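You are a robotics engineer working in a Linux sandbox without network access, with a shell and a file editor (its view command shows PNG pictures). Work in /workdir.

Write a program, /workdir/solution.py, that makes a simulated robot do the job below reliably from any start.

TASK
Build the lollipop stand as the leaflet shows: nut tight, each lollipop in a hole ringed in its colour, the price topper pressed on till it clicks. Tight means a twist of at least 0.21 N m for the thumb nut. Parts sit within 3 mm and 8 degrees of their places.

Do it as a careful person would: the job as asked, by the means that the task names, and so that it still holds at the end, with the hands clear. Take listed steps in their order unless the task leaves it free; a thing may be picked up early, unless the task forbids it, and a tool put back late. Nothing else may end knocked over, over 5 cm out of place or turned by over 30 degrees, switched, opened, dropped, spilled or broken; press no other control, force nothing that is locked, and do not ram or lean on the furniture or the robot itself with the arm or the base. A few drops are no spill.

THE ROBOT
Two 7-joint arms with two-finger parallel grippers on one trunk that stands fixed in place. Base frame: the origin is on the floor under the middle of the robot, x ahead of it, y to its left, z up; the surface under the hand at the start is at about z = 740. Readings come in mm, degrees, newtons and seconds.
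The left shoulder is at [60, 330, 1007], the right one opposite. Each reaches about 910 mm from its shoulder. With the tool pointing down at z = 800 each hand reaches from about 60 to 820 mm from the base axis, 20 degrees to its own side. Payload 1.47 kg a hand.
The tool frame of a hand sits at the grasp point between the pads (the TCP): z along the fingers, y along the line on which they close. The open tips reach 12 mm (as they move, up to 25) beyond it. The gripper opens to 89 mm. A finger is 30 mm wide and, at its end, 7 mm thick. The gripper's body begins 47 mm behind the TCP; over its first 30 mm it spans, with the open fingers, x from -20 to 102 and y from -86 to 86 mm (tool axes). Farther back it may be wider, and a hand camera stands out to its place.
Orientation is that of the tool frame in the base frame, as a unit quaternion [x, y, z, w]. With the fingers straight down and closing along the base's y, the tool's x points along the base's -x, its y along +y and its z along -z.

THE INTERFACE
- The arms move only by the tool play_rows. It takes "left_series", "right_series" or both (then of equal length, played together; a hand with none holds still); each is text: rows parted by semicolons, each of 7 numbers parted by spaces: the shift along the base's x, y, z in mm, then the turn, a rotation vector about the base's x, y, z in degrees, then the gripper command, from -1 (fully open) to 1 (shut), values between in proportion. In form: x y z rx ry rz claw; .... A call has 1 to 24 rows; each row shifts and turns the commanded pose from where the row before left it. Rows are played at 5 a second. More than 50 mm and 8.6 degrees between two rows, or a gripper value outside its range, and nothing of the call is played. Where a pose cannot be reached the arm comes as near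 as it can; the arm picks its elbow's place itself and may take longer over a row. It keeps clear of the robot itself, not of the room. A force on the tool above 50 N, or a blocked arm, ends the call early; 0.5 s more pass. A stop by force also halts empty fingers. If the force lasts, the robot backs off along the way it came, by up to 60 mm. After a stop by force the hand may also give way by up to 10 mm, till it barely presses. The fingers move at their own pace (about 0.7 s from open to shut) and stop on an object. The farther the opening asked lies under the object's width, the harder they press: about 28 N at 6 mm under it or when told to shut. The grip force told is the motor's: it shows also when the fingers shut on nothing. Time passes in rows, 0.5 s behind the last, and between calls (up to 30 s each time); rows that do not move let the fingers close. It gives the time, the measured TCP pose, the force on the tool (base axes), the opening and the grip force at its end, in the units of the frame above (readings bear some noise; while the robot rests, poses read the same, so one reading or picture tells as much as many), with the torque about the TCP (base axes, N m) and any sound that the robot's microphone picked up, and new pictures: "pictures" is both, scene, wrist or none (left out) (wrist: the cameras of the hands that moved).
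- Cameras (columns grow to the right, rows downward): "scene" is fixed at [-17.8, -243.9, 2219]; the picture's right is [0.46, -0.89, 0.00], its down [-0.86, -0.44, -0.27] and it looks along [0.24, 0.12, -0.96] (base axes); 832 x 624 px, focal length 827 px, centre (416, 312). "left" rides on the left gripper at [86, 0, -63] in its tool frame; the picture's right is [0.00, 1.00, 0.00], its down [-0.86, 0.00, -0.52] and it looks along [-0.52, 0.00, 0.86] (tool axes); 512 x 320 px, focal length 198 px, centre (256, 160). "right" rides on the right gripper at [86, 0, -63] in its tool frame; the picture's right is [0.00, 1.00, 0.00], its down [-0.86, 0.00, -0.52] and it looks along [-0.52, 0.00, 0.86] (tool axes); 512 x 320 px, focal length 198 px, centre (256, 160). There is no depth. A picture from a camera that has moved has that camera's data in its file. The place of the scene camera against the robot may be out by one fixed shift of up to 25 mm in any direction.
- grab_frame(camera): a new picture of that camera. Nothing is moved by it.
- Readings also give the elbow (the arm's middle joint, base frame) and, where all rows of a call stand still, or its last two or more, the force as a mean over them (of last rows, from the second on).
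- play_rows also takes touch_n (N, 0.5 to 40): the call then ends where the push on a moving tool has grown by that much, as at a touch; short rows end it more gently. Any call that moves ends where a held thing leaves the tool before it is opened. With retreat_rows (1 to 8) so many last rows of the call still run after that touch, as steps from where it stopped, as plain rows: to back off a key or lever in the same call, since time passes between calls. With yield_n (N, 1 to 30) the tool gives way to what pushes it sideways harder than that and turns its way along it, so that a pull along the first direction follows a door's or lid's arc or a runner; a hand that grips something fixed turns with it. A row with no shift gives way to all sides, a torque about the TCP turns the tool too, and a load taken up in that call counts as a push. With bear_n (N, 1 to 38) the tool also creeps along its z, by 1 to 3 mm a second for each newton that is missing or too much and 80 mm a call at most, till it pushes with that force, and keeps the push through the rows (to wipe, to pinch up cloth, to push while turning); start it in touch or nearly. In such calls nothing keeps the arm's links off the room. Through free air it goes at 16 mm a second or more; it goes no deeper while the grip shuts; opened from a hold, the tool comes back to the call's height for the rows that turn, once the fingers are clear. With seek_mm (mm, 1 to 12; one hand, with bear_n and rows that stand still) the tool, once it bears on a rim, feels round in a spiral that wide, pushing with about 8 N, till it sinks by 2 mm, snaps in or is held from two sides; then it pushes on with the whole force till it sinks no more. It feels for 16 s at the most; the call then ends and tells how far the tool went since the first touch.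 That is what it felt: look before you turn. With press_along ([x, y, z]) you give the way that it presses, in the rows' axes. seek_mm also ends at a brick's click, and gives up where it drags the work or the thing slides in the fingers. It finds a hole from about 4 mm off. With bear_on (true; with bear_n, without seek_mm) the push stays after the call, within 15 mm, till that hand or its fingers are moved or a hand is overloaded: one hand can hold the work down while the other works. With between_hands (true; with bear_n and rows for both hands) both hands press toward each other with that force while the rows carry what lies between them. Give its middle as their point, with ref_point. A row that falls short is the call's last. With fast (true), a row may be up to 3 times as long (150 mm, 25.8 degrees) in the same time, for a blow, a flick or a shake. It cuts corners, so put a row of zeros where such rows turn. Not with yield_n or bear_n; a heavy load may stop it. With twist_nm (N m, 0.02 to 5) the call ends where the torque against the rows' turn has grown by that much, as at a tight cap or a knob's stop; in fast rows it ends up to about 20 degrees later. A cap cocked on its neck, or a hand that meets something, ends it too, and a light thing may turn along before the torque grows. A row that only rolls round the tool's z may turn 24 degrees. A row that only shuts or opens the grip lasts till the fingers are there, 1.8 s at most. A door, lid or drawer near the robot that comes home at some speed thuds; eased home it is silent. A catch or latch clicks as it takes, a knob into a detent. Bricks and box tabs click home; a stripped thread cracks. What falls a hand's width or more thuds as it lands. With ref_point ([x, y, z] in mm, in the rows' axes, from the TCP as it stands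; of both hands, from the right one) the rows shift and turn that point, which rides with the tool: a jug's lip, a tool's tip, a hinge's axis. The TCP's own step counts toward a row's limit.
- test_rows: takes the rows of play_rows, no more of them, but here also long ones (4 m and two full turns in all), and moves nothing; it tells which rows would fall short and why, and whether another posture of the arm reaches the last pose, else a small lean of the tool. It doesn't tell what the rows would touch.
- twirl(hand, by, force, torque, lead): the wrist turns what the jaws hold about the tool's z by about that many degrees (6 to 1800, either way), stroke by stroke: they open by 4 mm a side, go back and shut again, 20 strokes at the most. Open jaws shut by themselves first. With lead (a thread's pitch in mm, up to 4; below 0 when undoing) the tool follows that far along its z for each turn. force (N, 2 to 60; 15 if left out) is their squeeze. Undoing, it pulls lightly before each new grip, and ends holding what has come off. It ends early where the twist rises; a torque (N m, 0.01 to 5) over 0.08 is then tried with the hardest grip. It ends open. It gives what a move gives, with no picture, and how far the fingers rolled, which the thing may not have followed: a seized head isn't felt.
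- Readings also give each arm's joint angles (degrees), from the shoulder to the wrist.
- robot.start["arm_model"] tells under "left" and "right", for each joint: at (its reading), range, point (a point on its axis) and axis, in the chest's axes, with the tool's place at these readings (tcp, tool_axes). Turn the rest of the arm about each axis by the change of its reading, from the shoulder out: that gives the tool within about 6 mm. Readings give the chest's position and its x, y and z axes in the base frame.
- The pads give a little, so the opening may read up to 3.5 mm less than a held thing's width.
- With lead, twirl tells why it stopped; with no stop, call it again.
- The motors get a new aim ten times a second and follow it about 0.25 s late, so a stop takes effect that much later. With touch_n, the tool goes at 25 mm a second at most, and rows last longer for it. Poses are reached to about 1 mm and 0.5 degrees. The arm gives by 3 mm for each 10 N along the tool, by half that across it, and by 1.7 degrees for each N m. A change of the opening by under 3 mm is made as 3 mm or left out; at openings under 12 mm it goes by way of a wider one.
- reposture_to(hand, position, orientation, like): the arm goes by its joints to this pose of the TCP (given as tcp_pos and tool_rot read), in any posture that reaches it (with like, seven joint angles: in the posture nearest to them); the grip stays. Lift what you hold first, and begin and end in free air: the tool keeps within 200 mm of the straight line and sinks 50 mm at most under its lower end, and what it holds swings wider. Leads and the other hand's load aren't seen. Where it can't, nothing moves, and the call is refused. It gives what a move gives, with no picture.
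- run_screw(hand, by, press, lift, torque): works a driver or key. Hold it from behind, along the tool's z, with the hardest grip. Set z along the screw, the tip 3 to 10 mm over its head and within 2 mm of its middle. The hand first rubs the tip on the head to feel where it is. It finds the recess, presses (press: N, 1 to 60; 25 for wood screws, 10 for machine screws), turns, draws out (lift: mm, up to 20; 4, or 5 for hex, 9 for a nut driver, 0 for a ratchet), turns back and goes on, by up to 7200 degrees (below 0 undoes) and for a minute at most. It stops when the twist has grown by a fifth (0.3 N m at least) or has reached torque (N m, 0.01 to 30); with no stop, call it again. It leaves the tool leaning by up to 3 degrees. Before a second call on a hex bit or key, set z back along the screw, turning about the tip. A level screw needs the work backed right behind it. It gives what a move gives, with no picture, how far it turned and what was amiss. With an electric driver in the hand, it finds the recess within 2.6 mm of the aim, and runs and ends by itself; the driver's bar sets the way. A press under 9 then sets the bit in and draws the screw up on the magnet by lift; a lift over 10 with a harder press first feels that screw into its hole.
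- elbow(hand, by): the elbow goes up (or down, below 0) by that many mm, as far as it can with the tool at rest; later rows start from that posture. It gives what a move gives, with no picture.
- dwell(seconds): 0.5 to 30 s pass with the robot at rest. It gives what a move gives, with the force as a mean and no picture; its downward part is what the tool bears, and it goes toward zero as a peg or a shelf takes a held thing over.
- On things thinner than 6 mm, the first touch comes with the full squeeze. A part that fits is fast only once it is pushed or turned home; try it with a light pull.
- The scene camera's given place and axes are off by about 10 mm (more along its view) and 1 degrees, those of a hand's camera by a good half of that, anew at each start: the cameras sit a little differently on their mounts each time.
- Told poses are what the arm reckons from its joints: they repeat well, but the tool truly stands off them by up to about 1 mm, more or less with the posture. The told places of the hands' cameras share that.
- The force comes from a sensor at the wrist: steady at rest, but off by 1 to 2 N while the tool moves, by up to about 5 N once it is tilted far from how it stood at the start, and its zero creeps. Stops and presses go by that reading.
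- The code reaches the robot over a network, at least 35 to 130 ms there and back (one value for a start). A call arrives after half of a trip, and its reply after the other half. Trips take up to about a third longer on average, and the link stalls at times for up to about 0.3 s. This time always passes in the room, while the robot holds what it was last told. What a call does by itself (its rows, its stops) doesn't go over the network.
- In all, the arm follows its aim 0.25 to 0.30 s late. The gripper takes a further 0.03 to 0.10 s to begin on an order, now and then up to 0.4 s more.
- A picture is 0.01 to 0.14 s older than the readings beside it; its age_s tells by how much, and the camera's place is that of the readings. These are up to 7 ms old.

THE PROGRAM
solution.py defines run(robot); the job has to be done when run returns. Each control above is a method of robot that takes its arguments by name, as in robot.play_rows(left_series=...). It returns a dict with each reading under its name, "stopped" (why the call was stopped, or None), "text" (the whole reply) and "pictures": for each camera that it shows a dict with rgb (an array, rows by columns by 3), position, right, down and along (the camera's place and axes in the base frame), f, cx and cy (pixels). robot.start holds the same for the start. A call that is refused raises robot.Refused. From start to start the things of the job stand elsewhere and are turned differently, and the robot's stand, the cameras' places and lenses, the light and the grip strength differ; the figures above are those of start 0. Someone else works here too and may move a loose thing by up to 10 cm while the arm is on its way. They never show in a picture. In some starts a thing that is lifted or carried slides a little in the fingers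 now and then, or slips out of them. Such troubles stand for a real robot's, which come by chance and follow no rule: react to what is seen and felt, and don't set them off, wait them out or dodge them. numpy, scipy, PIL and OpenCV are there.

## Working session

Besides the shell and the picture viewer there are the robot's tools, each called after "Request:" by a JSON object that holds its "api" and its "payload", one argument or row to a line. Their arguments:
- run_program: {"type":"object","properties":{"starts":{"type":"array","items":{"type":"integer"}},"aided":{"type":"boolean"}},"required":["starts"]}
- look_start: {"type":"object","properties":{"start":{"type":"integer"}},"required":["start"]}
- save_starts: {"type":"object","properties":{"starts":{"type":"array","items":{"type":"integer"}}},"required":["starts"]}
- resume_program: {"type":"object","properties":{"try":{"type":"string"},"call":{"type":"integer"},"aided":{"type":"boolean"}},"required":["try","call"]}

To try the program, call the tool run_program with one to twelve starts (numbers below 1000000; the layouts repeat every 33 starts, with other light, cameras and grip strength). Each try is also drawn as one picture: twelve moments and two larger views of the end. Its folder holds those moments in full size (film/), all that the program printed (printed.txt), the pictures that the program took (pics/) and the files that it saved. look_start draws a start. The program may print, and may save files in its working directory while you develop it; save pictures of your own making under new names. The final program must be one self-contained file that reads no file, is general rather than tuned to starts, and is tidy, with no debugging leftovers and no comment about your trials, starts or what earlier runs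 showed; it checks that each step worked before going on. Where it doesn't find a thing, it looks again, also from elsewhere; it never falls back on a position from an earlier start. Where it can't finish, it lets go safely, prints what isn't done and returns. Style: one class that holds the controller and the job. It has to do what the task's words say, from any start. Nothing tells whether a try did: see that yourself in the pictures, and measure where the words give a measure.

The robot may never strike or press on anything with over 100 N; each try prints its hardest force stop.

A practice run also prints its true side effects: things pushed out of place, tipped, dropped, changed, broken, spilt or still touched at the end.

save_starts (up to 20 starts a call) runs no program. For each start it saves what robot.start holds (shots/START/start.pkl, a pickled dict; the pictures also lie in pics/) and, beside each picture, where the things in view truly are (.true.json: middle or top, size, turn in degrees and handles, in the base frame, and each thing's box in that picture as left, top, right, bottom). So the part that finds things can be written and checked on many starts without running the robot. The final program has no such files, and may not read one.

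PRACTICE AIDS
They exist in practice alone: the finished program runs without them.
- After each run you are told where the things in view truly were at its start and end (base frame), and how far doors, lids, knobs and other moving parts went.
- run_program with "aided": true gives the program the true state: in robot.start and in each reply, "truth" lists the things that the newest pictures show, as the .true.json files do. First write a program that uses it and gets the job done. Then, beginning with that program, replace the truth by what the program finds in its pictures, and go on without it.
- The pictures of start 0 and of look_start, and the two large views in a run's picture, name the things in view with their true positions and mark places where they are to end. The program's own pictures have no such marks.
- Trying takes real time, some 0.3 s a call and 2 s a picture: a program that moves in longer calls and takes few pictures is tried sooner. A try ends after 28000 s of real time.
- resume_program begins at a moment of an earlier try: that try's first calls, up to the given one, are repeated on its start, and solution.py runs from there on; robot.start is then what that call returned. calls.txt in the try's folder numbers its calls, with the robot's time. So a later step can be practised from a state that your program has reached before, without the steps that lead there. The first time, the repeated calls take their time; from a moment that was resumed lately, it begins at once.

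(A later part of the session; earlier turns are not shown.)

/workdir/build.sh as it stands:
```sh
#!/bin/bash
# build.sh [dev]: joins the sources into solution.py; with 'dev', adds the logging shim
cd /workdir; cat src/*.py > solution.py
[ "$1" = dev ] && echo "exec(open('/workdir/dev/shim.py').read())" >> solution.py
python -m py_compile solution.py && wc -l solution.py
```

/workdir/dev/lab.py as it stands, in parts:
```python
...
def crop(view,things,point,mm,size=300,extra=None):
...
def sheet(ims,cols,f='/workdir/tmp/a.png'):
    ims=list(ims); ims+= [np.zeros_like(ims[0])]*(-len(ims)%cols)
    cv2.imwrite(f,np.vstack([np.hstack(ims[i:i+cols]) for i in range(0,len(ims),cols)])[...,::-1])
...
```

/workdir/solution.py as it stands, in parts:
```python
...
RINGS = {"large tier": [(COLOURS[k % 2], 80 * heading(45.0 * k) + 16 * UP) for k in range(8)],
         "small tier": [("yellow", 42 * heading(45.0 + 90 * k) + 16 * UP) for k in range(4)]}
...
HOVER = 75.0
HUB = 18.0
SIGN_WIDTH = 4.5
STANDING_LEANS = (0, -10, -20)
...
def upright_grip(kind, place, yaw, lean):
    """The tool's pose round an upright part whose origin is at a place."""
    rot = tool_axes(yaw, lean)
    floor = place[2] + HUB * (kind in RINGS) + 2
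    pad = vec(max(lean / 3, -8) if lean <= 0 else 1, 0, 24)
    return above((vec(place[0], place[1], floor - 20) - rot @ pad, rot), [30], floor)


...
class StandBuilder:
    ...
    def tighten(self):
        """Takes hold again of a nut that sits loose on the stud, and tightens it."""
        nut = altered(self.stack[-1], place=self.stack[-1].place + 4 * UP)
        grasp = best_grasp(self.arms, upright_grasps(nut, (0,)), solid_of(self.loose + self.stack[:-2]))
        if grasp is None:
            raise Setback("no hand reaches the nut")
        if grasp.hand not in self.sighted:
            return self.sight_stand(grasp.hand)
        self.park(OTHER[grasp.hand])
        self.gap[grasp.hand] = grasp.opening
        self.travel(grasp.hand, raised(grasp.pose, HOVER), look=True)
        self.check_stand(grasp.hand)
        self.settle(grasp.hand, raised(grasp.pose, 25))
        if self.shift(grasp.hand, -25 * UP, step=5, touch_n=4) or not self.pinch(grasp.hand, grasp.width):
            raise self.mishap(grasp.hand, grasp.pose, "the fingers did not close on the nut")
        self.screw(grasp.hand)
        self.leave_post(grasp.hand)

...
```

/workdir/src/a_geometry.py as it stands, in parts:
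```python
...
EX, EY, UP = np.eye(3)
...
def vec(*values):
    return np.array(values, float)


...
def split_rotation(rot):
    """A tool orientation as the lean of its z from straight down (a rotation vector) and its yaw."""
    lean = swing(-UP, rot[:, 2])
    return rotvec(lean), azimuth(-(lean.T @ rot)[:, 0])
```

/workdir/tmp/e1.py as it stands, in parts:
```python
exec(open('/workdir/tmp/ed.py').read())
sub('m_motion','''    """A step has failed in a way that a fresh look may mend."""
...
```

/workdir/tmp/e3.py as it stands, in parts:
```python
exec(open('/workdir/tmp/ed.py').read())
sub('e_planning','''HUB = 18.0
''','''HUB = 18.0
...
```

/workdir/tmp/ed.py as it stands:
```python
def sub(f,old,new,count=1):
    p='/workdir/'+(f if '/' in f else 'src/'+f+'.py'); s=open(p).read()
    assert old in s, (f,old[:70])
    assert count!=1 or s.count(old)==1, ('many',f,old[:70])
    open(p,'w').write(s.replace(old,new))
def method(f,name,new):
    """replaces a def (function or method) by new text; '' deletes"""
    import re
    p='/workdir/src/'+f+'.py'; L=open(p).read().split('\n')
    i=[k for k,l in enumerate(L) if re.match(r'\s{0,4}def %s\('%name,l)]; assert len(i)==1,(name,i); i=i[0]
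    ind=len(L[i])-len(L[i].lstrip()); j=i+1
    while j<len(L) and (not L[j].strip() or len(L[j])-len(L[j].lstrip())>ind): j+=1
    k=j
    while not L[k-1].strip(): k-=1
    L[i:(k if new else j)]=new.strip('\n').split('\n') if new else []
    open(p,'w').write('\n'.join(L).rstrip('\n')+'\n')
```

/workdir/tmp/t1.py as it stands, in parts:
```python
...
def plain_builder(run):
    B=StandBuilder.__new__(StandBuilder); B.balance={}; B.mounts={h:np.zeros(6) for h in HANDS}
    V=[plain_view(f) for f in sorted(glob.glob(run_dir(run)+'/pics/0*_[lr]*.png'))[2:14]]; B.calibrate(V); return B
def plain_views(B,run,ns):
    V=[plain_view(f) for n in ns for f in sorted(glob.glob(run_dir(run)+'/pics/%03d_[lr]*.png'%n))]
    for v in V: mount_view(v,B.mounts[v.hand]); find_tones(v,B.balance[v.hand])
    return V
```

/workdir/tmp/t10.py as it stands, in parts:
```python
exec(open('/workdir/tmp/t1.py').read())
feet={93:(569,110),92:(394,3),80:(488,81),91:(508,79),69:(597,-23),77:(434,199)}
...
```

```bash
cd /workdir && for d in runs/032_*; do echo "$d $(grep '=> lower \[.nut' $d/log.txt | cut -c1-50) | $(grep ' twirl ' $d/log.txt | sed -E 's/.* [lr] \[[^,]*,[^,]*,([^]]*)\].*F\[[^,]*,[^,]*,([^]]*)\].*rolled: ([0-9.]*).*/z\1 Fz\2 r\3/' | tr '\n' ';') $(grep -A1 '## lower [a-z]* 140' $d/log.txt | head -1) $(grep '## pick collar' $d/log.txt | tail -1 | sed -E 's/.*(yaw-?[0-9]+) o.*/\1/')"; done; python - <<'EOF'
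import glob
P=sorted((int(f.split('/')[-1].split('_')[0]),f[:-4].split('_')[-1][0]) for f in glob.glob('/workdir/runs/034_start90/pics/*.png'))
print(' '.join(f'{n}{h}' for n,h in P if n>520))
EOF
```

```text
runs/032_start68    => lower ['nut[ 0.2  0.  25.9] yaw-139.8 s0.68' | z919.3 Fz0.1 r960.0;z915.5 Fz-0.1 r920.0;z914.0 Fz0.0 r291.0; ## lower left 140 -0.1 @141 yaw60
runs/032_start69    => lower ['nut[-0.3  0.  26.7] yaw-129.7 s0.71' | z919.3 Fz0.1 r970.0;z916.1 Fz-0.1 r910.0;z915.8 Fz0.0 r283.0; ## lower left 140 0.0 @139 yaw50
runs/032_start72    => lower ['nut[ 0.4 -0.  26.4] yaw-50.1 s0.74'] | z918.9 Fz0.0 r990.0;z916.5 Fz0.0 r900.0;z915.8 Fz0.3 r283.0; ## lower left 140 -0.0 @131 yaw-140
runs/032_start73    => lower ['nut[ 0.3  0.  26.1] yaw-129.9 s0.68' | z919.3 Fz0.4 r970.0;z915.1 Fz0.6 r900.0;z913.6 Fz0.4 r315.0; ## lower left 140 -0.0 @181 yaw-170
runs/032_start75    => lower ['nut[-0.1  0.  26.2] yaw-29.9 s0.65'] | z918.1 Fz0.3 r1040.0;z915.6 Fz0.3 r900.0;z914.8 Fz0.3 r231.0; ## lower left 140 0.0 @120 yaw100
runs/032_start77    => lower ['nut[-0.2  0.  26.1] yaw80.0 s0.65']  | z918.0 Fz-0.5 r1080.0;z914.1 Fz-0.1 r970.0;z914.0 Fz-0.2 r108.0; ## lower left 140 -0.1 @108 yaw80
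runs/032_start80    => lower ['nut[ 0.6  0.  24.7] yaw100.0 s0.68'] | z918.5 Fz0.2 r980.0;z916.0 Fz-0.1 r910.0;z914.7 Fz0.0 r282.0; ## lower left 140 -0.0 @133 yaw80
runs/032_start84    => lower ['nut[-0.1 -0.  27.3] yaw-110.0 s0.68' | z920.9 Fz-1.0 r960.0;z917.7 Fz-0.8 r900.0;z916.5 Fz-1.0 r308.0; ## lower left 140 0.0 @152 yaw-120
runs/032_start91    => lower ['nut[-0.2 -0.  25.7] yaw-60.1 s0.82'] | z919.2 Fz0.2 r1060.0;z915.8 Fz-0.2 r880.0;z915.5 Fz0.2 r232.0; ## lower left 140 0.0 @156 yaw-150
runs/032_start92    => lower ['nut[ 0.9  0.  25.8] yaw-139.4 s0.68' | z918.1 Fz-0.5 r960.0;z915.3 Fz-0.7 r900.0;z914.2 Fz-0.4 r310.0; ## lower left 140 0.0 @130 yaw-130
runs/032_start93    => lower ['nut[ 0.6  0.  26.6] yaw-20.0 s0.68'] | z920.0 Fz-0.8 r1070.0;z917.4 Fz-0.6 r900.0;z916.6 Fz-0.6 r206.0; ## lower right 140 -10.0 @127 yaw-30
runs/032_start97    => lower ['nut[ 0.8  0.  25.9] yaw-129.5 s0.71' | z918.3 Fz-0.3 r960.0;z915.8 Fz0.3 r900.0;z913.9 Fz-0.1 r308.0; ## lower left 140 -0.0 @157 yaw160
532l 534l 541l 545r 556l 556r 568l 569l 576l 581l 594l 594r 607r 609r 615r 616r 622r 623r 629r 630r 636r 637r 643r 644r 650r 664l 664r 665l 665r 666l 666r 667l 667r 668l 668r 669l 669r 674r 688l 688r 702l 703l 710l 714l 727l 727r 743r 744r 751r 756l 767l 767r 781r 803l 803r 804l 804r 805l 805r 806l 806r 807l 807r 808l 808r
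```

```bash
cd /workdir && grep -B2 twirl runs/034_start83/calls.txt | head -6; cat > tmp/t11.py <<'EOF'
exec(open('/workdir/tmp/t1.py').read())
run='034_start90'; B=plain_builder(run)
ns=[607,609,615,616,622,623,629,630,636,637,643,644]
V=plain_views(B,run,ns)
ims=[]
for n,v in zip(ns,V):
    tip=v.tool[0]+v.tool[1]@vec(0,0,0)-97*UP
    print(n,v.tool[0].round(1),np.round(split_rotation(v.tool[1])[0],1),round(split_rotation(v.tool[1])[1]))
    im=crop(v,[],tip,55,380); cv2.putText(im,str(n),(5,22),0,0.8,(255,255,255),2); ims.append(im)
sheet(ims,4)
EOF
python tmp/t11.py
```

```text
136 222.6 s play_rows
137 224.2 s play_rows
138 284.4 s twirl
139 345.5 s twirl
140 381.2 s twirl
607 [590.4  39.2 985.3] [ 0.2 -0.5  0. ] 120
609 [578.9  38.9 974. ] [ 0.3 -0.5  0. ] 120
615 [582.6  35.2 988.7] [-0.9 -1.5  0. ] 120
616 [574.6  34.4 979.1] [-0.9 -1.5  0. ] 120
622 [583.4  33.2 988.5] [-1.  -2.3  0. ] 120
623 [574.9  32.4 979.1] [-1.  -2.3  0. ] 120
629 [583.5  30.7 986.6] [-0.3 -2.1  0. ] 120
630 [575.3  31.8 977.8] [-0.3 -2.1  0. ] 120
636 [582.   36.  988.7] [-1.2 -1.4  0. ] 120
637 [575.4  33.3 979.3] [-1.1 -1.4  0. ] 120
643 [585.6  29.  988.4] [-0.8 -1.7  0. ] 120
644 [575.5  31.4 979.3] [-0.8 -1.7  0. ] 120
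```

View /workdir/tmp/a.png

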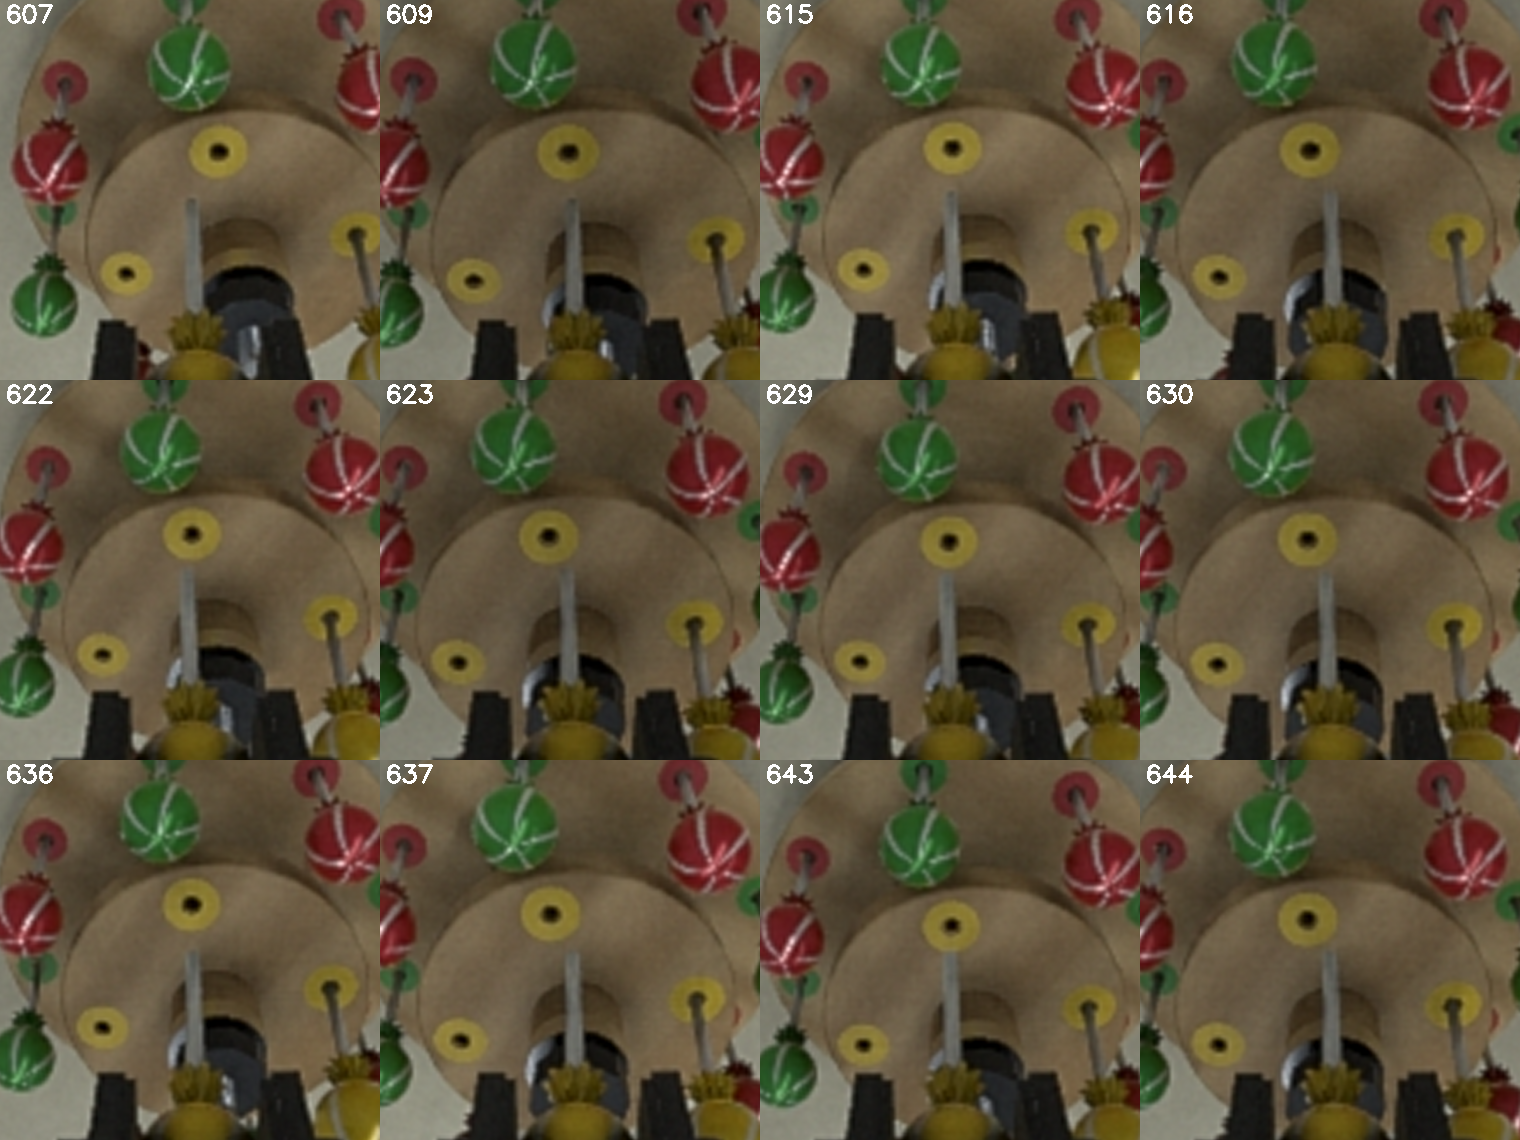

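```bash
cd /workdir && printf 'def run(robot):\n    print(robot.start["left_tcp_pos"], robot.start["right_tcp_pos"])\n' > solution.py; python - <<'EOF'
import glob,collections
C=collections.Counter()
for f in glob.glob('/workdir/runs/0[23][2-8]*/log.txt'):
    t=open(f).read()
    if int(f.split('/')[3][:3])<28: continue
    for blk in t.split('\n# ')[1:]:
        if blk.startswith('plant') and '## aim_stick' in blk: C[blk.count('## aim_stick'),'does not go' in blk]+=1
print(sorted(C.items()))
EOF
```

```text
[((1, False), 266), ((2, False), 11), ((3, False), 1)]
```

Request:
{"api": "resume_program", "payload": {
  "try": "034_start83",
  "call": 139
}}

```text
start 83: the program ran to its end; ended at 345 s after 0 calls; force stops 0; side effects: none; picture: runs/037_start83/film.png
truly, at the start (base frame, mm): stand foot middle [431.0, 121.0, 828.0], turned -86.0 degrees; large tier middle [624.0, 253.0, 761.0], turned -93.0 degrees; small tier middle [608.0, 471.0, 759.0], turned -78.0 degrees; spacer middle [785.0, 430.0, 751.0], turned 137.0 degrees; spacer middle [418.0, 456.0, 751.0], turned 78.0 degrees; collar middle [371.0, 295.0, 744.0], turned 81.0 degrees; red lollipop middle [372.0, -22.0, 748.0], turned -135.0 degrees; red lollipop middle [561.0, 7.0, 748.0], turned 3.0 degrees; red lollipop middle [564.0, -406.0, 748.0], turned 69.0 degrees; red lollipop middle [696.0, -24.0, 748.0], turned 32.0 degrees; green lollipop middle [678.0, -208.0, 748.0], turned -168.0 degrees; green lollipop middle [453.0, -392.0, 748.0], turned 59.0 degrees; green lollipop middle [504.0, -176.0, 748.0], turned -127.0 degrees; green lollipop middle [716.0, 4.0, 748.0], turned -162.0 degrees; yellow lollipop middle [672.0, -93.0, 748.0], turned 39.0 degrees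; yellow lollipop middle [382.0, -370.0, 748.0], turned 44.0 degrees
truly, at the end (base frame, mm): stand foot middle [431.0, 122.0, 828.0], turned -86.0 degrees; large tier middle [431.0, 122.0, 799.0], turned -86.0 degrees; small tier middle [432.0, 121.0, 861.0], turned -86.0 degrees; spacer middle [431.0, 122.0, 767.0], turned 78.0 degrees; collar middle [432.0, 121.0, 884.0], turned 80.0 degrees; red lollipop middle [372.0, -22.0, 748.0], turned -135.0 degrees; red lollipop middle [561.0, 7.0, 748.0], turned 3.0 degrees; red lollipop middle [564.0, -406.0, 748.0], turned 69.0 degrees; red lollipop middle [696.0, -24.0, 748.0], turned 32.0 degrees; green lollipop middle [678.0, -208.0, 748.0], turned -168.0 degrees; green lollipop middle [453.0, -392.0, 748.0], turned 59.0 degrees; green lollipop middle [504.0, -176.0, 748.0], turned -127.0 degrees; green lollipop middle [716.0, 4.0, 748.0], turned -162.0 degrees; yellow lollipop middle [672.0, -93.0, 748.0], turned 39.0 degrees; yellow lollipop middle [382.0, -370.0, 748.0], turned 44.0 degrees; yellow lollipop middle [544.0, -223.0, 748.0], turned 11.0 degrees
[430.8, 121.5, 914.5] [310.0, -559.9, 1040.0]
```

```bash
cd /workdir && ./build.sh && md5sum solution.py
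```

```text
2186 solution.py
6dee93b3cd8fd271d2f8edf514c1b715  solution.py
```

```bash
cd /workdir && grep -n 'HUB' src/*.py; cat > tmp/e2.py <<'EOF'
exec(open('/workdir/tmp/ed.py').read())
sub('e_planning','''HUB = 18.0
''','''# How far over a part's base the finger tips keep: clear of a tier's plate, and of the collar once the nut is down.
TIP_HEIGHTS = {"spacer": 2, "large tier": 20, "small tier": 20, "collar": 2, "nut": 5}
''')
sub('e_planning','floor = place[2] + HUB * (kind in RINGS) + 2','floor = place[2] + TIP_HEIGHTS[kind]')
sub('p_job','self.stack[-1].place + 4 * UP)','self.stack[-1].place + 5 * UP)')
EOF
python tmp/e2.py && ./build.sh && python tmp/lint.py | head -4 && diff bak/solution_final_a.py solution.py; md5sum solution.py; cp solution.py bak/solution_final_b.py
```

```text
src/e_planning.py:6:HUB = 18.0
src/e_planning.py:107:    floor = place[2] + HUB * (kind in RINGS) + 2
2187 solution.py
unused method __init__
unused global run
undefined set()
undefined self set()
831c831,832
< HUB = 18.0
---
> # How far over a part's base the finger tips keep: clear of a tier's plate, and of the collar once the nut is down.
> TIP_HEIGHTS = {"spacer": 2, "large tier": 20, "small tier": 20, "collar": 2, "nut": 5}
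932c933
<     floor = place[2] + HUB * (kind in RINGS) + 2
---
>     floor = place[2] + TIP_HEIGHTS[kind]
1894c1895
<         nut = altered(self.stack[-1], place=self.stack[-1].place + 4 * UP)
---
>         nut = altered(self.stack[-1], place=self.stack[-1].place + 5 * UP)
d3f58a942d04f873c5f9eefa26756334  solution.py
```

Request:
{"api": "run_program", "payload": {
  "starts": [116,118,120,122,127,123,99,103,104,106,128,131]
}}

```text
start 116: the program ran to its end; ended at 1358 s after 709 calls; force stops 0; side effects: none; picture: runs/038_start116/film.png
truly, at the start (base frame, mm): stand foot middle [431.0, 121.0, 828.0], turned -86.0 degrees; large tier middle [624.0, 253.0, 761.0], turned -93.0 degrees; small tier middle [608.0, 471.0, 759.0], turned -78.0 degrees; spacer middle [785.0, 430.0, 751.0], turned 137.0 degrees; spacer middle [418.0, 456.0, 751.0], turned 78.0 degrees; collar middle [371.0, 295.0, 744.0], turned 81.0 degrees; red lollipop middle [372.0, -22.0, 748.0], turned -135.0 degrees; red lollipop middle [561.0, 7.0, 748.0], turned 3.0 degrees; red lollipop middle [564.0, -406.0, 748.0], turned 69.0 degrees; red lollipop middle [696.0, -24.0, 748.0], turned 32.0 degrees; green lollipop middle [678.0, -208.0, 748.0], turned -168.0 degrees; green lollipop middle [453.0, -392.0, 748.0], turned 59.0 degrees; green lollipop middle [504.0, -176.0, 748.0], turned -127.0 degrees; green lollipop middle [716.0, 4.0, 748.0], turned -162.0 degrees; yellow lollipop middle [672.0, -93.0, 748.0], turned 39.0 degrees; yellow lollipop middle [382.0, -370.0, 748.0], turned 44.0 degrees
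truly, at the end (base frame, mm): stand foot middle [431.0, 121.0, 828.0], turned -86.0 degrees; large tier middle [431.0, 122.0, 799.0], turned -86.0 degrees; small tier middle [432.0, 121.0, 861.0], turned -86.0 degrees; collar middle [432.0, 121.0, 884.0], turned 81.0 degrees; red lollipop middle [426.0, 198.0, 829.0], turned -179.0 degrees; red lollipop middle [436.0, 45.0, 829.0], turned 0.0 degrees; red lollipop middle [351.0, 116.0, 829.0], turned -75.0 degrees; red lollipop middle [508.0, 128.0, 829.0], turned 90.0 degrees; green lollipop middle [381.0, 64.0, 829.0], turned -45.0 degrees; green lollipop middle [375.0, 175.0, 829.0], turned -136.0 degrees; green lollipop middle [483.0, 180.0, 829.0], turned 137.0 degrees; green lollipop middle [494.0, 67.0, 829.0], turned 49.0 degrees; yellow lollipop middle [458.0, 156.0, 893.0], turned 15.0 degrees; yellow lollipop middle [464.0, 89.0, 893.0], turned 48.0 degrees; yellow lollipop middle [402.0, 92.0, 893.0], turned 46.0 degrees; yellow lollipop middle [398.0, 147.0, 893.0], turned 118.0 degrees
The stand is built.

start 118: the program ran to its end; ended at 1267 s after 668 calls; force stops 0; side effects: none; picture: runs/038_start118/film.png
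truly, at the start (base frame, mm): stand foot middle [499.0, 187.0, 828.0], turned -97.0 degrees; large tier middle [583.0, 396.0, 761.0], turned 97.0 degrees; small tier middle [450.0, 707.0, 759.0], turned -176.0 degrees; spacer middle [672.0, 533.0, 751.0], turned 81.0 degrees; spacer middle [428.0, 561.0, 751.0], turned 27.0 degrees; collar middle [405.0, 411.0, 744.0], turned 0.0 degrees; red lollipop middle [447.0, -78.0, 748.0], turned 176.0 degrees; red lollipop middle [445.0, 105.0, 748.0], turned 26.0 degrees; red lollipop middle [641.0, -91.0, 748.0], turned -88.0 degrees; red lollipop middle [551.0, -261.0, 748.0], turned -69.0 degrees; green lollipop middle [331.0, -172.0, 748.0], turned -10.0 degrees; green lollipop middle [697.0, -233.0, 748.0], turned 140.0 degrees; green lollipop middle [629.0, 111.0, 748.0], turned 88.0 degrees; green lollipop middle [340.0, -74.0, 748.0], turned 159.0 degrees; yellow lollipop middle [385.0, 15.0, 748.0], turned 5.0 degrees; yellow lollipop middle [288.0, -13.0, 748.0], turned 29.0 degrees
truly, at the end (base frame, mm): large tier middle [499.0, 187.0, 799.0], turned 83.0 degrees; small tier middle [499.0, 187.0, 861.0], turned 173.0 degrees; collar middle [498.0, 187.0, 884.0], turned -1.0 degrees; red lollipop middle [509.0, 270.0, 829.0], turned 169.0 degrees; red lollipop middle [582.0, 179.0, 829.0], turned 75.0 degrees; red lollipop middle [490.0, 111.0, 829.0], turned -18.0 degrees; red lollipop middle [418.0, 195.0, 829.0], turned 119.0 degrees; green lollipop middle [452.0, 248.0, 829.0], turned -136.0 degrees; green lollipop middle [438.0, 141.0, 829.0], turned -50.0 degrees; green lollipop middle [546.0, 127.0, 829.0], turned 2.0 degrees; green lollipop middle [567.0, 236.0, 829.0], turned 128.0 degrees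; yellow lollipop middle [533.0, 217.0, 893.0], turned -6.0 degrees; yellow lollipop middle [464.0, 164.0, 893.0], turned 44.0 degrees; yellow lollipop middle [521.0, 155.0, 893.0], turned 66.0 degrees; yellow lollipop middle [471.0, 218.0, 893.0], turned 131.0 degrees; thumb nut middle [499.0, 187.0, 896.0], turned 33.0 degrees
The stand is built.

start 120: the program ran to its end; ended at 1320 s after 701 calls; force stops 0; side effects: none; picture: runs/038_start120/film.png
truly, at the start (base frame, mm): stand foot middle [419.0, 106.0, 828.0], turned 35.0 degrees; large tier middle [453.0, 399.0, 761.0], turned 5.0 degrees; small tier middle [363.0, 595.0, 759.0], turned -7.0 degrees; spacer middle [593.0, 473.0, 751.0], turned 84.0 degrees; spacer middle [604.0, 362.0, 751.0], turned -9.0 degrees; collar middle [620.0, 253.0, 744.0], turned 66.0 degrees; red lollipop middle [311.0, -156.0, 748.0], turned 117.0 degrees; red lollipop middle [501.0, -307.0, 748.0], turned -61.0 degrees; red lollipop middle [639.0, -55.0, 748.0], turned -53.0 degrees; red lollipop middle [711.0, -260.0, 748.0], turned -41.0 degrees; green lollipop middle [480.0, -153.0, 748.0], turned 94.0 degrees; green lollipop middle [291.0, -218.0, 748.0], turned -17.0 degrees; green lollipop middle [419.0, -27.0, 748.0], turned -80.0 degrees; green lollipop middle [672.0, -133.0, 748.0], turned -180.0 degrees; yellow lollipop middle [313.0, -72.0, 748.0], turned -10.0 degrees; yellow lollipop middle [362.0, -326.0, 748.0], turned -117.0 degrees
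truly, at the end (base frame, mm): stand foot middle [420.0, 106.0, 828.0], turned 35.0 degrees; large tier middle [420.0, 107.0, 799.0], turned 34.0 degrees; small tier middle [420.0, 107.0, 861.0], turned 36.0 degrees; collar middle [419.0, 107.0, 884.0], turned 66.0 degrees; red lollipop middle [376.0, 170.0, 829.0], turned -135.0 degrees; red lollipop middle [462.0, 43.0, 829.0], turned 66.0 degrees; red lollipop middle [487.0, 156.0, 829.0], turned 124.0 degrees; red lollipop middle [356.0, 63.0, 829.0], turned -32.0 degrees; green lollipop middle [497.0, 92.0, 829.0], turned 70.0 degrees; green lollipop middle [341.0, 119.0, 829.0], turned -113.0 degrees; green lollipop middle [405.0, 31.0, 829.0], turned -1.0 degrees; green lollipop middle [432.0, 183.0, 829.0], turned 160.0 degrees; yellow lollipop middle [376.0, 117.0, 893.0], turned 133.0 degrees; yellow lollipop middle [417.0, 68.0, 893.0], turned -29.0 degrees; yellow lollipop middle [424.0, 150.0, 893.0], turned 56.0 degrees; yellow lollipop middle [459.0, 103.0, 893.0], turned 146.0 degrees
The stand is built.

start 122: the program ran to its end; ended at 1280 s after 663 calls; force stops 0; side effects: none; picture: runs/038_start122/film.png
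truly, at the start (base frame, mm): stand foot middle [437.0, 184.0, 828.0], turned -9.0 degrees; large tier middle [577.0, 389.0, 761.0], turned -91.0 degrees; small tier middle [432.0, 626.0, 759.0], turned 108.0 degrees; spacer middle [356.0, 417.0, 751.0], turned -173.0 degrees; spacer middle [702.0, 294.0, 751.0], turned 88.0 degrees; collar middle [651.0, 536.0, 744.0], turned -159.0 degrees; red lollipop middle [309.0, -276.0, 748.0], turned 45.0 degrees; red lollipop middle [393.0, 50.0, 748.0], turned 68.0 degrees; red lollipop middle [652.0, 24.0, 748.0], turned -149.0 degrees; red lollipop middle [594.0, -154.0, 748.0], turned -108.0 degrees; green lollipop middle [433.0, -338.0, 748.0], turned 29.0 degrees; green lollipop middle [421.0, -7.0, 748.0], turned -49.0 degrees; green lollipop middle [732.0, -110.0, 748.0], turned -124.0 degrees; green lollipop middle [465.0, 38.0, 748.0], turned 62.0 degrees; yellow lollipop middle [594.0, 0.0, 748.0], turned -130.0 degrees; yellow lollipop middle [592.0, -331.0, 748.0], turned 142.0 degrees
truly, at the end (base frame, mm): stand foot middle [437.0, 184.0, 828.0], turned -9.0 degrees; large tier middle [437.0, 184.0, 799.0], turned -100.0 degrees; small tier middle [437.0, 184.0, 861.0], turned 80.0 degrees; collar middle [437.0, 184.0, 884.0], turned -158.0 degrees; red lollipop middle [420.0, 107.0, 829.0], turned -14.0 degrees; red lollipop middle [452.0, 263.0, 829.0], turned 154.0 degrees; red lollipop middle [513.0, 171.0, 829.0], turned 72.0 degrees; red lollipop middle [361.0, 197.0, 829.0], turned -115.0 degrees; green lollipop middle [500.0, 231.0, 829.0], turned 122.0 degrees; green lollipop middle [393.0, 249.0, 829.0], turned -148.0 degrees; green lollipop middle [481.0, 121.0, 829.0], turned 25.0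 degrees; green lollipop middle [373.0, 143.0, 829.0], turned -55.0 degrees; yellow lollipop middle [409.0, 219.0, 893.0], turned 90.0 degrees; yellow lollipop middle [403.0, 164.0, 893.0], turned -29.0 degrees; yellow lollipop middle [462.0, 153.0, 893.0], turned -31.0 degrees; yellow lollipop middle [472.0, 211.0, 893.0], turned 5.0 degrees
Setback: the small tier has slipped out of the left hand.
The stand is built.

start 127: the program ran to its end; ended at 1519 s after 818 calls; force stops 0; side effects: none; picture: runs/038_start127/film.png
truly, at the start (base frame, mm): stand foot middle [418.0, 129.0, 828.0], turned 71.0 degrees; large tier middle [546.0, 421.0, 761.0], turned 90.0 degrees; small tier middle [333.0, 396.0, 759.0], turned -38.0 degrees; spacer middle [427.0, 707.0, 751.0], turned 115.0 degrees; spacer middle [517.0, 704.0, 751.0], turned 99.0 degrees; collar middle [443.0, 559.0, 744.0], turned 113.0 degrees; red lollipop middle [476.0, -251.0, 748.0], turned -74.0 degrees; red lollipop middle [631.0, -48.0, 748.0], turned -64.0 degrees; red lollipop middle [626.0, 71.0, 748.0], turned 125.0 degrees; red lollipop middle [255.0, -184.0, 748.0], turned 18.0 degrees; green lollipop middle [362.0, -312.0, 748.0], turned 158.0 degrees; green lollipop middle [557.0, -53.0, 748.0], turned 149.0 degrees; green lollipop middle [558.0, -264.0, 748.0], turned 76.0 degrees; green lollipop middle [652.0, -266.0, 748.0], turned -133.0 degrees; yellow lollipop middle [626.0, -11.0, 748.0], turned 122.0 degrees; yellow lollipop middle [303.0, -262.0, 748.0], turned 84.0 degrees
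truly, at the end (base frame, mm): stand foot middle [418.0, 129.0, 828.0], turned 71.0 degrees; large tier middle [418.0, 130.0, 799.0], turned 72.0 degrees; small tier middle [418.0, 129.0, 861.0], turned -20.0 degrees; collar middle [418.0, 129.0, 884.0], turned 113.0 degrees; red lollipop middle [394.0, 57.0, 829.0], turned 128.0 degrees; red lollipop middle [492.0, 107.0, 829.0], turned 74.0 degrees; red lollipop middle [442.0, 202.0, 829.0], turned 162.0 degrees; red lollipop middle [344.0, 150.0, 829.0], turned -18.0 degrees; green lollipop middle [487.0, 165.0, 829.0], turned 112.0 degrees; green lollipop middle [381.0, 196.0, 829.0], turned -152.0 degrees; green lollipop middle [453.0, 61.0, 829.0], turned 30.0 degrees; green lollipop middle [349.0, 97.0, 829.0], turned -65.0 degrees; yellow lollipop middle [396.0, 169.0, 893.0], turned 89.0 degrees; yellow lollipop middle [438.0, 95.0, 893.0], turned -27.0 degrees; yellow lollipop middle [460.0, 146.0, 893.0], turned 38.0 degrees; yellow lollipop middle [381.0, 115.0, 893.0], turned -39.0 degrees
Setback: the large tier has slipped out of the left hand.
Setback: the red has slipped out of the right hand.
Setback: the yellow lollipop does not go into its hole.
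The stand is built.

start 123: the program ran to its end; ended at 1278 s after 696 calls; force stops 0; side effects: none; picture: runs/038_start123/film.png
truly, at the start (base frame, mm): stand foot middle [553.0, 66.0, 828.0], turned 2.0 degrees; large tier middle [579.0, 293.0, 761.0], turned 0.0 degrees; small tier middle [393.0, 452.0, 759.0], turned -99.0 degrees; spacer middle [437.0, 189.0, 751.0], turned 52.0 degrees; spacer middle [573.0, 452.0, 751.0], turned -154.0 degrees; collar middle [358.0, 216.0, 744.0], turned 3.0 degrees; red lollipop middle [369.0, -427.0, 748.0], turned -103.0 degrees; red lollipop middle [683.0, -139.0, 748.0], turned -85.0 degrees; red lollipop middle [365.0, -263.0, 748.0], turned 140.0 degrees; red lollipop middle [747.0, -169.0, 748.0], turned 56.0 degrees; green lollipop middle [429.0, -67.0, 748.0], turned 4.0 degrees; green lollipop middle [328.0, -130.0, 748.0], turned 58.0 degrees; green lollipop middle [426.0, -202.0, 748.0], turned -116.0 degrees; green lollipop middle [671.0, -313.0, 767.0], turned 96.0 degrees; yellow lollipop middle [284.0, -39.0, 748.0], turned 163.0 degrees; yellow lollipop middle [578.0, -78.0, 748.0], turned 170.0 degrees
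truly, at the end (base frame, mm): large tier middle [554.0, 67.0, 799.0], turned 2.0 degrees; small tier middle [553.0, 66.0, 861.0], turned -88.0 degrees; collar middle [553.0, 66.0, 884.0], turned 3.0 degrees; red lollipop middle [556.0, -10.0, 829.0], turned 6.0 degrees; red lollipop middle [549.0, 143.0, 829.0], turned -180.0 degrees; red lollipop middle [476.0, 61.0, 829.0], turned -102.0 degrees; red lollipop middle [632.0, 69.0, 829.0], turned 91.0 degrees; green lollipop middle [501.0, 10.0, 829.0], turned -47.0 degrees; green lollipop middle [494.0, 118.0, 829.0], turned -133.0 degrees; green lollipop middle [610.0, 14.0, 829.0], turned 51.0 degrees; green lollipop middle [606.0, 123.0, 829.0], turned 134.0 degrees; yellow lollipop middle [583.0, 40.0, 893.0], turned 30.0 degrees; yellow lollipop middle [579.0, 99.0, 893.0], turned 52.0 degrees; yellow lollipop middle [524.0, 97.0, 893.0], turned -30.0 degrees; yellow lollipop middle [526.0, 38.0, 893.0], turned -28.0 degrees; thumb nut middle [553.0, 66.0, 896.0], turned 165.0 degrees
The stand is built.

start 99: the program ran to its end; ended at 1883 s after 896 calls; force stops 0; side effects: lolly lemon on the floor; picture: runs/038_start99/film.png
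truly, at the start (base frame, mm): stand foot middle [470.0, -52.0, 828.0], turned 165.0 degrees; large tier middle [512.0, 197.0, 761.0], turned -73.0 degrees; small tier middle [522.0, 471.0, 759.0], turned 68.0 degrees; spacer middle [688.0, 376.0, 751.0], turned 69.0 degrees; spacer middle [437.0, 363.0, 751.0], turned -77.0 degrees; collar middle [356.0, 278.0, 744.0], turned 1.0 degrees; red lollipop middle [489.0, -458.0, 748.0], turned -156.0 degrees; red lollipop middle [361.0, -241.0, 748.0], turned 159.0 degrees; red lollipop middle [599.0, -170.0, 748.0], turned -14.0 degrees; red lollipop middle [735.0, -308.0, 748.0], turned -131.0 degrees; green lollipop middle [461.0, -234.0, 748.0], turned -168.0 degrees; green lollipop middle [537.0, -255.0, 748.0], turned -101.0 degrees; green lollipop middle [317.0, -412.0, 751.0], turned 23.0 degrees; green lollipop middle [623.0, 4.0, 748.0], turned 178.0 degrees; yellow lollipop middle [325.0, -32.0, 748.0], turned -126.0 degrees; yellow lollipop middle [583.0, -423.0, 748.0], turned -104.0 degrees
truly, at the end (base frame, mm): stand foot middle [469.0, -52.0, 828.0], turned 165.0 degrees; large tier middle [470.0, -51.0, 799.0], turned -104.0 degrees; small tier middle [470.0, -51.0, 861.0], turned 76.0 degrees; collar middle [470.0, -52.0, 884.0], turned 1.0 degrees; red lollipop middle [395.0, -32.0, 829.0], turned -97.0 degrees; red lollipop middle [488.0, 23.0, 829.0], turned 166.0 degrees; red lollipop middle [544.0, -71.0, 829.0], turned 79.0 degrees; red lollipop middle [452.0, -126.0, 829.0], turned -14.0 degrees; green lollipop middle [431.0, 15.0, 829.0], turned -149.0 degrees; green lollipop middle [536.0, -9.0, 829.0], turned 120.0 degrees; green lollipop middle [403.0, -90.0, 829.0], turned -117.0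 degrees; green lollipop middle [510.0, -117.0, 829.0], turned 13.0 degrees; yellow lollipop middle [450.0, -13.0, 893.0], turned -146.0 degrees; yellow lollipop middle [435.0, -69.0, 893.0], turned -48.0 degrees; yellow lollipop middle [164.0, 225.0, 8.0], turned -41.0 degrees; yellow lollipop middle [493.0, -90.0, 893.0], turned -51.0 degrees
Setback: the red has slipped out of the right hand.
Setback: the green has slipped out of the right hand.
Setback: the yellow has slipped out of the left hand.
Setback: no yellow is to be seen.
Setback: no yellow is to be seen.
Setback: no yellow is to be seen.
Setback: no yellow is to be seen.
Setback: no yellow is to be seen.
Setback: no yellow is to be seen.
Setback: no yellow is to be seen.
Setback: no yellow is to be seen.
Stopping: no yellow is to be seen.
Not done: stand 1 yellow lollipop(s); press the topper on.

start 103: the program ran to its end; ended at 1294 s after 690 calls; force stops 0; side effects: none; picture: runs/038_start103/film.png
truly, at the start (base frame, mm): stand foot middle [509.0, -61.0, 828.0], turned 180.0 degrees; large tier middle [629.0, 220.0, 761.0], turned 11.0 degrees; small tier middle [427.0, 266.0, 759.0], turned -106.0 degrees; spacer middle [594.0, 374.0, 751.0], turned -12.0 degrees; spacer middle [819.0, 317.0, 751.0], turned 117.0 degrees; collar middle [438.0, 47.0, 744.0], turned -5.0 degrees; red lollipop middle [698.0, -263.0, 748.0], turned -168.0 degrees; red lollipop middle [314.0, -377.0, 741.0], turned 169.0 degrees; red lollipop middle [701.0, -454.0, 748.0], turned 127.0 degrees; red lollipop middle [759.0, -404.0, 748.0], turned 35.0 degrees; green lollipop middle [498.0, -501.0, 748.0], turned 103.0 degrees; green lollipop middle [369.0, -220.0, 748.0], turned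 129.0 degrees; green lollipop middle [405.0, -455.0, 748.0], turned -91.0 degrees; green lollipop middle [340.0, -415.0, 747.0], turned 135.0 degrees; yellow lollipop middle [498.0, -230.0, 748.0], turned 28.0 degrees; yellow lollipop middle [476.0, -302.0, 748.0], turned -107.0 degrees
truly, at the end (base frame, mm): stand foot middle [509.0, -61.0, 828.0], turned 180.0 degrees; large tier middle [509.0, -60.0, 799.0], turned -1.0 degrees; small tier middle [509.0, -60.0, 861.0], turned -91.0 degrees; collar middle [509.0, -61.0, 884.0], turned -6.0 degrees; red lollipop middle [586.0, -61.0, 829.0], turned 86.0 degrees; red lollipop middle [428.0, -59.0, 829.0], turned -134.0 degrees; red lollipop middle [510.0, 20.0, 829.0], turned 164.0 degrees; red lollipop middle [505.0, -137.0, 829.0], turned 5.0 degrees; green lollipop middle [563.0, -6.0, 829.0], turned 136.0 degrees; green lollipop middle [456.0, -5.0, 829.0], turned -136.0 degrees; green lollipop middle [561.0, -118.0, 829.0], turned 49.0 degrees; green lollipop middle [453.0, -113.0, 829.0], turned -47.0 degrees; yellow lollipop middle [477.0, -32.0, 893.0], turned 107.0 degrees; yellow lollipop middle [541.0, -88.0, 893.0], turned -47.0 degrees; yellow lollipop middle [476.0, -92.0, 893.0], turned -43.0 degrees; yellow lollipop middle [537.0, -29.0, 893.0], turned 33.0 degrees
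The stand is built.

start 104: the program ran to its end; ended at 1287 s after 724 calls; force stops 0; side effects: none; picture: runs/038_start104/film.png
truly, at the start (base frame, mm): stand foot middle [531.0, 128.0, 828.0], turned -179.0 degrees; large tier middle [475.0, 319.0, 761.0], turned -85.0 degrees; small tier middle [297.0, 431.0, 759.0], turned -96.0 degrees; spacer middle [677.0, 431.0, 751.0], turned -90.0 degrees; spacer middle [612.0, 259.0, 751.0], turned -24.0 degrees; collar middle [315.0, 310.0, 744.0], turned -60.0 degrees; red lollipop middle [220.0, -200.0, 742.0], turned 78.0 degrees; red lollipop middle [296.0, -167.0, 748.0], turned 34.0 degrees; red lollipop middle [405.0, 52.0, 748.0], turned -16.0 degrees; red lollipop middle [652.0, -369.0, 748.0], turned -168.0 degrees; green lollipop middle [486.0, -376.0, 748.0], turned 90.0 degrees; green lollipop middle [702.0, -145.0, 748.0], turned -65.0 degrees; green lollipop middle [244.0, -271.0, 748.0], turned -23.0 degrees; green lollipop middle [594.0, -389.0, 759.0], turned 8.0 degrees; yellow lollipop middle [613.0, -152.0, 748.0], turned 9.0 degrees; yellow lollipop middle [383.0, -191.0, 748.0], turned 55.0 degrees
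truly, at the end (base frame, mm): large tier middle [531.0, 128.0, 799.0], turned -89.0 degrees; small tier middle [531.0, 128.0, 861.0], turned -89.0 degrees; collar middle [531.0, 127.0, 884.0], turned -60.0 degrees; red lollipop middle [453.0, 125.0, 829.0], turned -58.0 degrees; red lollipop middle [529.0, 49.0, 829.0], turned 12.0 degrees; red lollipop middle [530.0, 205.0, 829.0], turned 166.0 degrees; red lollipop middle [609.0, 132.0, 829.0], turned 92.0 degrees; green lollipop middle [586.0, 75.0, 829.0], turned 44.0 degrees; green lollipop middle [585.0, 183.0, 829.0], turned 135.0 degrees; green lollipop middle [477.0, 73.0, 829.0], turned -30.0 degrees; green lollipop middle [474.0, 188.0, 829.0], turned 17.0 degrees; yellow lollipop middle [502.0, 160.0, 893.0], turned -24.0 degrees; yellow lollipop middle [501.0, 99.0, 893.0], turned 42.0 degrees; yellow lollipop middle [559.0, 161.0, 893.0], turned 30.0 degrees; yellow lollipop middle [557.0, 99.0, 893.0], turned 38.0 degrees; thumb nut middle [531.0, 128.0, 896.0], turned 138.0 degrees
Setback: the topper does not sit in the left hand as it should.
The stand is built.

start 106: the program ran to its end; ended at 1675 s after 846 calls; force stops 0; side effects: none; picture: runs/038_start106/film.png
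truly, at the start (base frame, mm): stand foot middle [495.0, 8.0, 828.0], turned 56.0 degrees; large tier middle [770.0, 426.0, 761.0], turned 39.0 degrees; small tier middle [351.0, 261.0, 759.0], turned 79.0 degrees; spacer middle [498.0, 277.0, 751.0], turned -151.0 degrees; spacer middle [337.0, 496.0, 751.0], turned 107.0 degrees; collar middle [360.0, 98.0, 744.0], turned -15.0 degrees; red lollipop middle [294.0, -238.0, 748.0], turned -117.0 degrees; red lollipop middle [535.0, -246.0, 748.0], turned 162.0 degrees; red lollipop middle [536.0, -276.0, 748.0], turned 145.0 degrees; red lollipop middle [697.0, -322.0, 748.0], turned -51.0 degrees; green lollipop middle [309.0, -485.0, 748.0], turned -27.0 degrees; green lollipop middle [317.0, -2.0, 748.0], turned 149.0 degrees; green lollipop middle [433.0, -270.0, 748.0], turned -61.0 degrees; green lollipop middle [338.0, -61.0, 748.0], turned 18.0 degrees; yellow lollipop middle [300.0, -414.0, 748.0], turned -70.0 degrees; yellow lollipop middle [284.0, -325.0, 748.0], turned -14.0 degrees
truly, at the end (base frame, mm): stand foot middle [495.0, 8.0, 828.0], turned 56.0 degrees; large tier middle [495.0, 8.0, 799.0], turned 57.0 degrees; small tier middle [495.0, 8.0, 861.0], turned 56.0 degrees; collar middle [495.0, 8.0, 884.0], turned -14.0 degrees; red lollipop middle [455.0, -58.0, 829.0], turned -44.0 degrees; red lollipop middle [561.0, -37.0, 829.0], turned 63.0 degrees; red lollipop middle [430.0, 50.0, 829.0], turned -65.0 degrees; red lollipop middle [536.0, 73.0, 829.0], turned 133.0 degrees; green lollipop middle [419.0, -8.0, 829.0], turned 47.0 degrees; green lollipop middle [570.0, 26.0, 829.0], turned 110.0 degrees; green lollipop middle [510.0, -67.0, 829.0], turned 16.0 degrees; green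 lollipop middle [479.0, 83.0, 829.0], turned -168.0 degrees; yellow lollipop middle [534.0, 18.0, 893.0], turned -46.0 degrees; yellow lollipop middle [504.0, -30.0, 893.0], turned 28.0 degrees; yellow lollipop middle [483.0, 50.0, 893.0], turned 63.0 degrees; yellow lollipop middle [454.0, 3.0, 893.0], turned 29.0 degrees
Setback: the fingers met something on their way to the red.
Setback: the red has slipped out of the left hand.
Setback: the yellow has slipped out of the left hand.
The stand is built.

start 128: the program ran to its end; ended at 1759 s after 831 calls; force stops 0; side effects: none; picture: runs/038_start128/film.png
truly, at the start (base frame, mm): stand foot middle [521.0, 117.0, 828.0], turned -81.0 degrees; large tier middle [708.0, 526.0, 761.0], turned -173.0 degrees; small tier middle [483.0, 425.0, 759.0], turned 20.0 degrees; spacer middle [566.0, 580.0, 751.0], turned 7.0 degrees; spacer middle [509.0, 271.0, 751.0], turned 171.0 degrees; collar middle [806.0, 314.0, 744.0], turned 105.0 degrees; red lollipop middle [636.0, -289.0, 767.0], turned 2.0 degrees; red lollipop middle [625.0, -418.0, 748.0], turned 89.0 degrees; red lollipop middle [757.0, -389.0, 748.0], turned -125.0 degrees; red lollipop middle [536.0, -62.0, 748.0], turned -140.0 degrees; green lollipop middle [724.0, -431.0, 748.0], turned -47.0 degrees; green lollipop middle [744.0, -93.0, 748.0], turned -14.0 degrees; green lollipop middle [645.0, -50.0, 748.0], turned 2.0 degrees; green lollipop middle [585.0, -259.0, 748.0], turned 72.0 degrees; yellow lollipop middle [748.0, -313.0, 748.0], turned 139.0 degrees; yellow lollipop middle [462.0, -54.0, 748.0], turned 92.0 degrees
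truly, at the end (base frame, mm): stand foot middle [521.0, 118.0, 828.0], turned -82.0 degrees; large tier middle [521.0, 117.0, 799.0], turned -171.0 degrees; small tier middle [521.0, 117.0, 861.0], turned 8.0 degrees; collar middle [522.0, 117.0, 884.0], turned 104.0 degrees; red lollipop middle [508.0, 195.0, 829.0], turned 16.0 degrees; red lollipop middle [536.0, 42.0, 829.0], turned -1.0 degrees; red lollipop middle [445.0, 105.0, 829.0], turned -87.0 degrees; red lollipop middle [597.0, 130.0, 829.0], turned 89.0 degrees; green lollipop middle [564.0, 181.0, 829.0], turned 137.0 degrees; green lollipop middle [584.0, 72.0, 829.0], turned 37.0 degrees; green lollipop middle [458.0, 162.0, 829.0], turned -143.0 degrees; green lollipop middle [473.0, 57.0, 829.0], turned -30.0 degrees; yellow lollipop middle [546.0, 155.0, 893.0], turned 2.0 degrees; yellow lollipop middle [485.0, 140.0, 893.0], turned 142.0 degrees; yellow lollipop middle [494.0, 86.0, 893.0], turned 41.0 degrees; thumb nut middle [521.0, 118.0, 896.0], turned 56.0 degrees
Setback: the small tier has slipped out of the left hand.
Setback: the small tier has slipped out of the left hand.
Setback: the red has slipped out of the right hand.
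Setback: no yellow is to be seen.
Setback: no yellow is to be seen.
Setback: no yellow is to be seen.
Setback: no yellow is to be seen.
Setback: no yellow is to be seen.
Setback: no yellow is to be seen.
Setback: no yellow is to be seen.
Setback: no yellow is to be seen.
Stopping: no yellow is to be seen.
Not done: stand 1 yellow lollipop(s); press the topper on.

start 131: the program ran to its end; ended at 1317 s after 710 calls; force stops 0; side effects: none; picture: runs/038_start131/film.png
truly, at the start (base frame, mm): stand foot middle [598.0, 192.0, 828.0], turned 86.0 degrees; large tier middle [650.0, 502.0, 761.0], turned -170.0 degrees; small tier middle [447.0, 713.0, 759.0], turned 151.0 degrees; spacer middle [491.0, 343.0, 751.0], turned 60.0 degrees; spacer middle [470.0, 247.0, 751.0], turned -172.0 degrees; collar middle [407.0, 373.0, 744.0], turned -84.0 degrees; red lollipop middle [457.0, -78.0, 748.0], turned -144.0 degrees; red lollipop middle [490.0, -275.0, 748.0], turned 63.0 degrees; red lollipop middle [793.0, -100.0, 748.0], turned -66.0 degrees; red lollipop middle [619.0, -137.0, 768.0], turned -163.0 degrees; green lollipop middle [416.0, 77.0, 748.0], turned -176.0 degrees; green lollipop middle [772.0, -162.0, 748.0], turned 62.0 degrees; green lollipop middle [710.0, -292.0, 748.0], turned 16.0 degrees; green lollipop middle [536.0, 51.0, 748.0], turned -127.0 degrees; yellow lollipop middle [370.0, 65.0, 748.0], turned -97.0 degrees; yellow lollipop middle [715.0, -245.0, 748.0], turned 91.0 degrees
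truly, at the end (base frame, mm): stand foot middle [598.0, 192.0, 828.0], turned 86.0 degrees; large tier middle [599.0, 192.0, 799.0], turned 176.0 degrees; small tier middle [598.0, 192.0, 861.0], turned 175.0 degrees; collar middle [598.0, 192.0, 884.0], turned -83.0 degrees; red lollipop middle [675.0, 187.0, 829.0], turned 90.0 degrees; red lollipop middle [592.0, 109.0, 829.0], turned -1.0 degrees; red lollipop middle [518.0, 194.0, 829.0], turned 118.0 degrees; red lollipop middle [600.0, 269.0, 829.0], turned -173.0 degrees; green lollipop middle [545.0, 252.0, 829.0], turned -146.0 degrees; green lollipop middle [656.0, 243.0, 829.0], turned 122.0 degrees; green lollipop middle [654.0, 130.0, 829.0], turned 41.0 degrees; green lollipop middle [541.0, 141.0, 829.0], turned -29.0 degrees; yellow lollipop middle [567.0, 169.0, 893.0], turned -16.0 degrees; yellow lollipop middle [571.0, 220.0, 893.0], turned 160.0 degrees; yellow lollipop middle [626.0, 157.0, 893.0], turned 164.0 degrees; yellow lollipop middle [630.0, 215.0, 893.0], turned 178.0 degrees
Setback: the fingers did not close on the collar.
Setback: the yellow has slipped out of the right hand.
The stand is built.
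```

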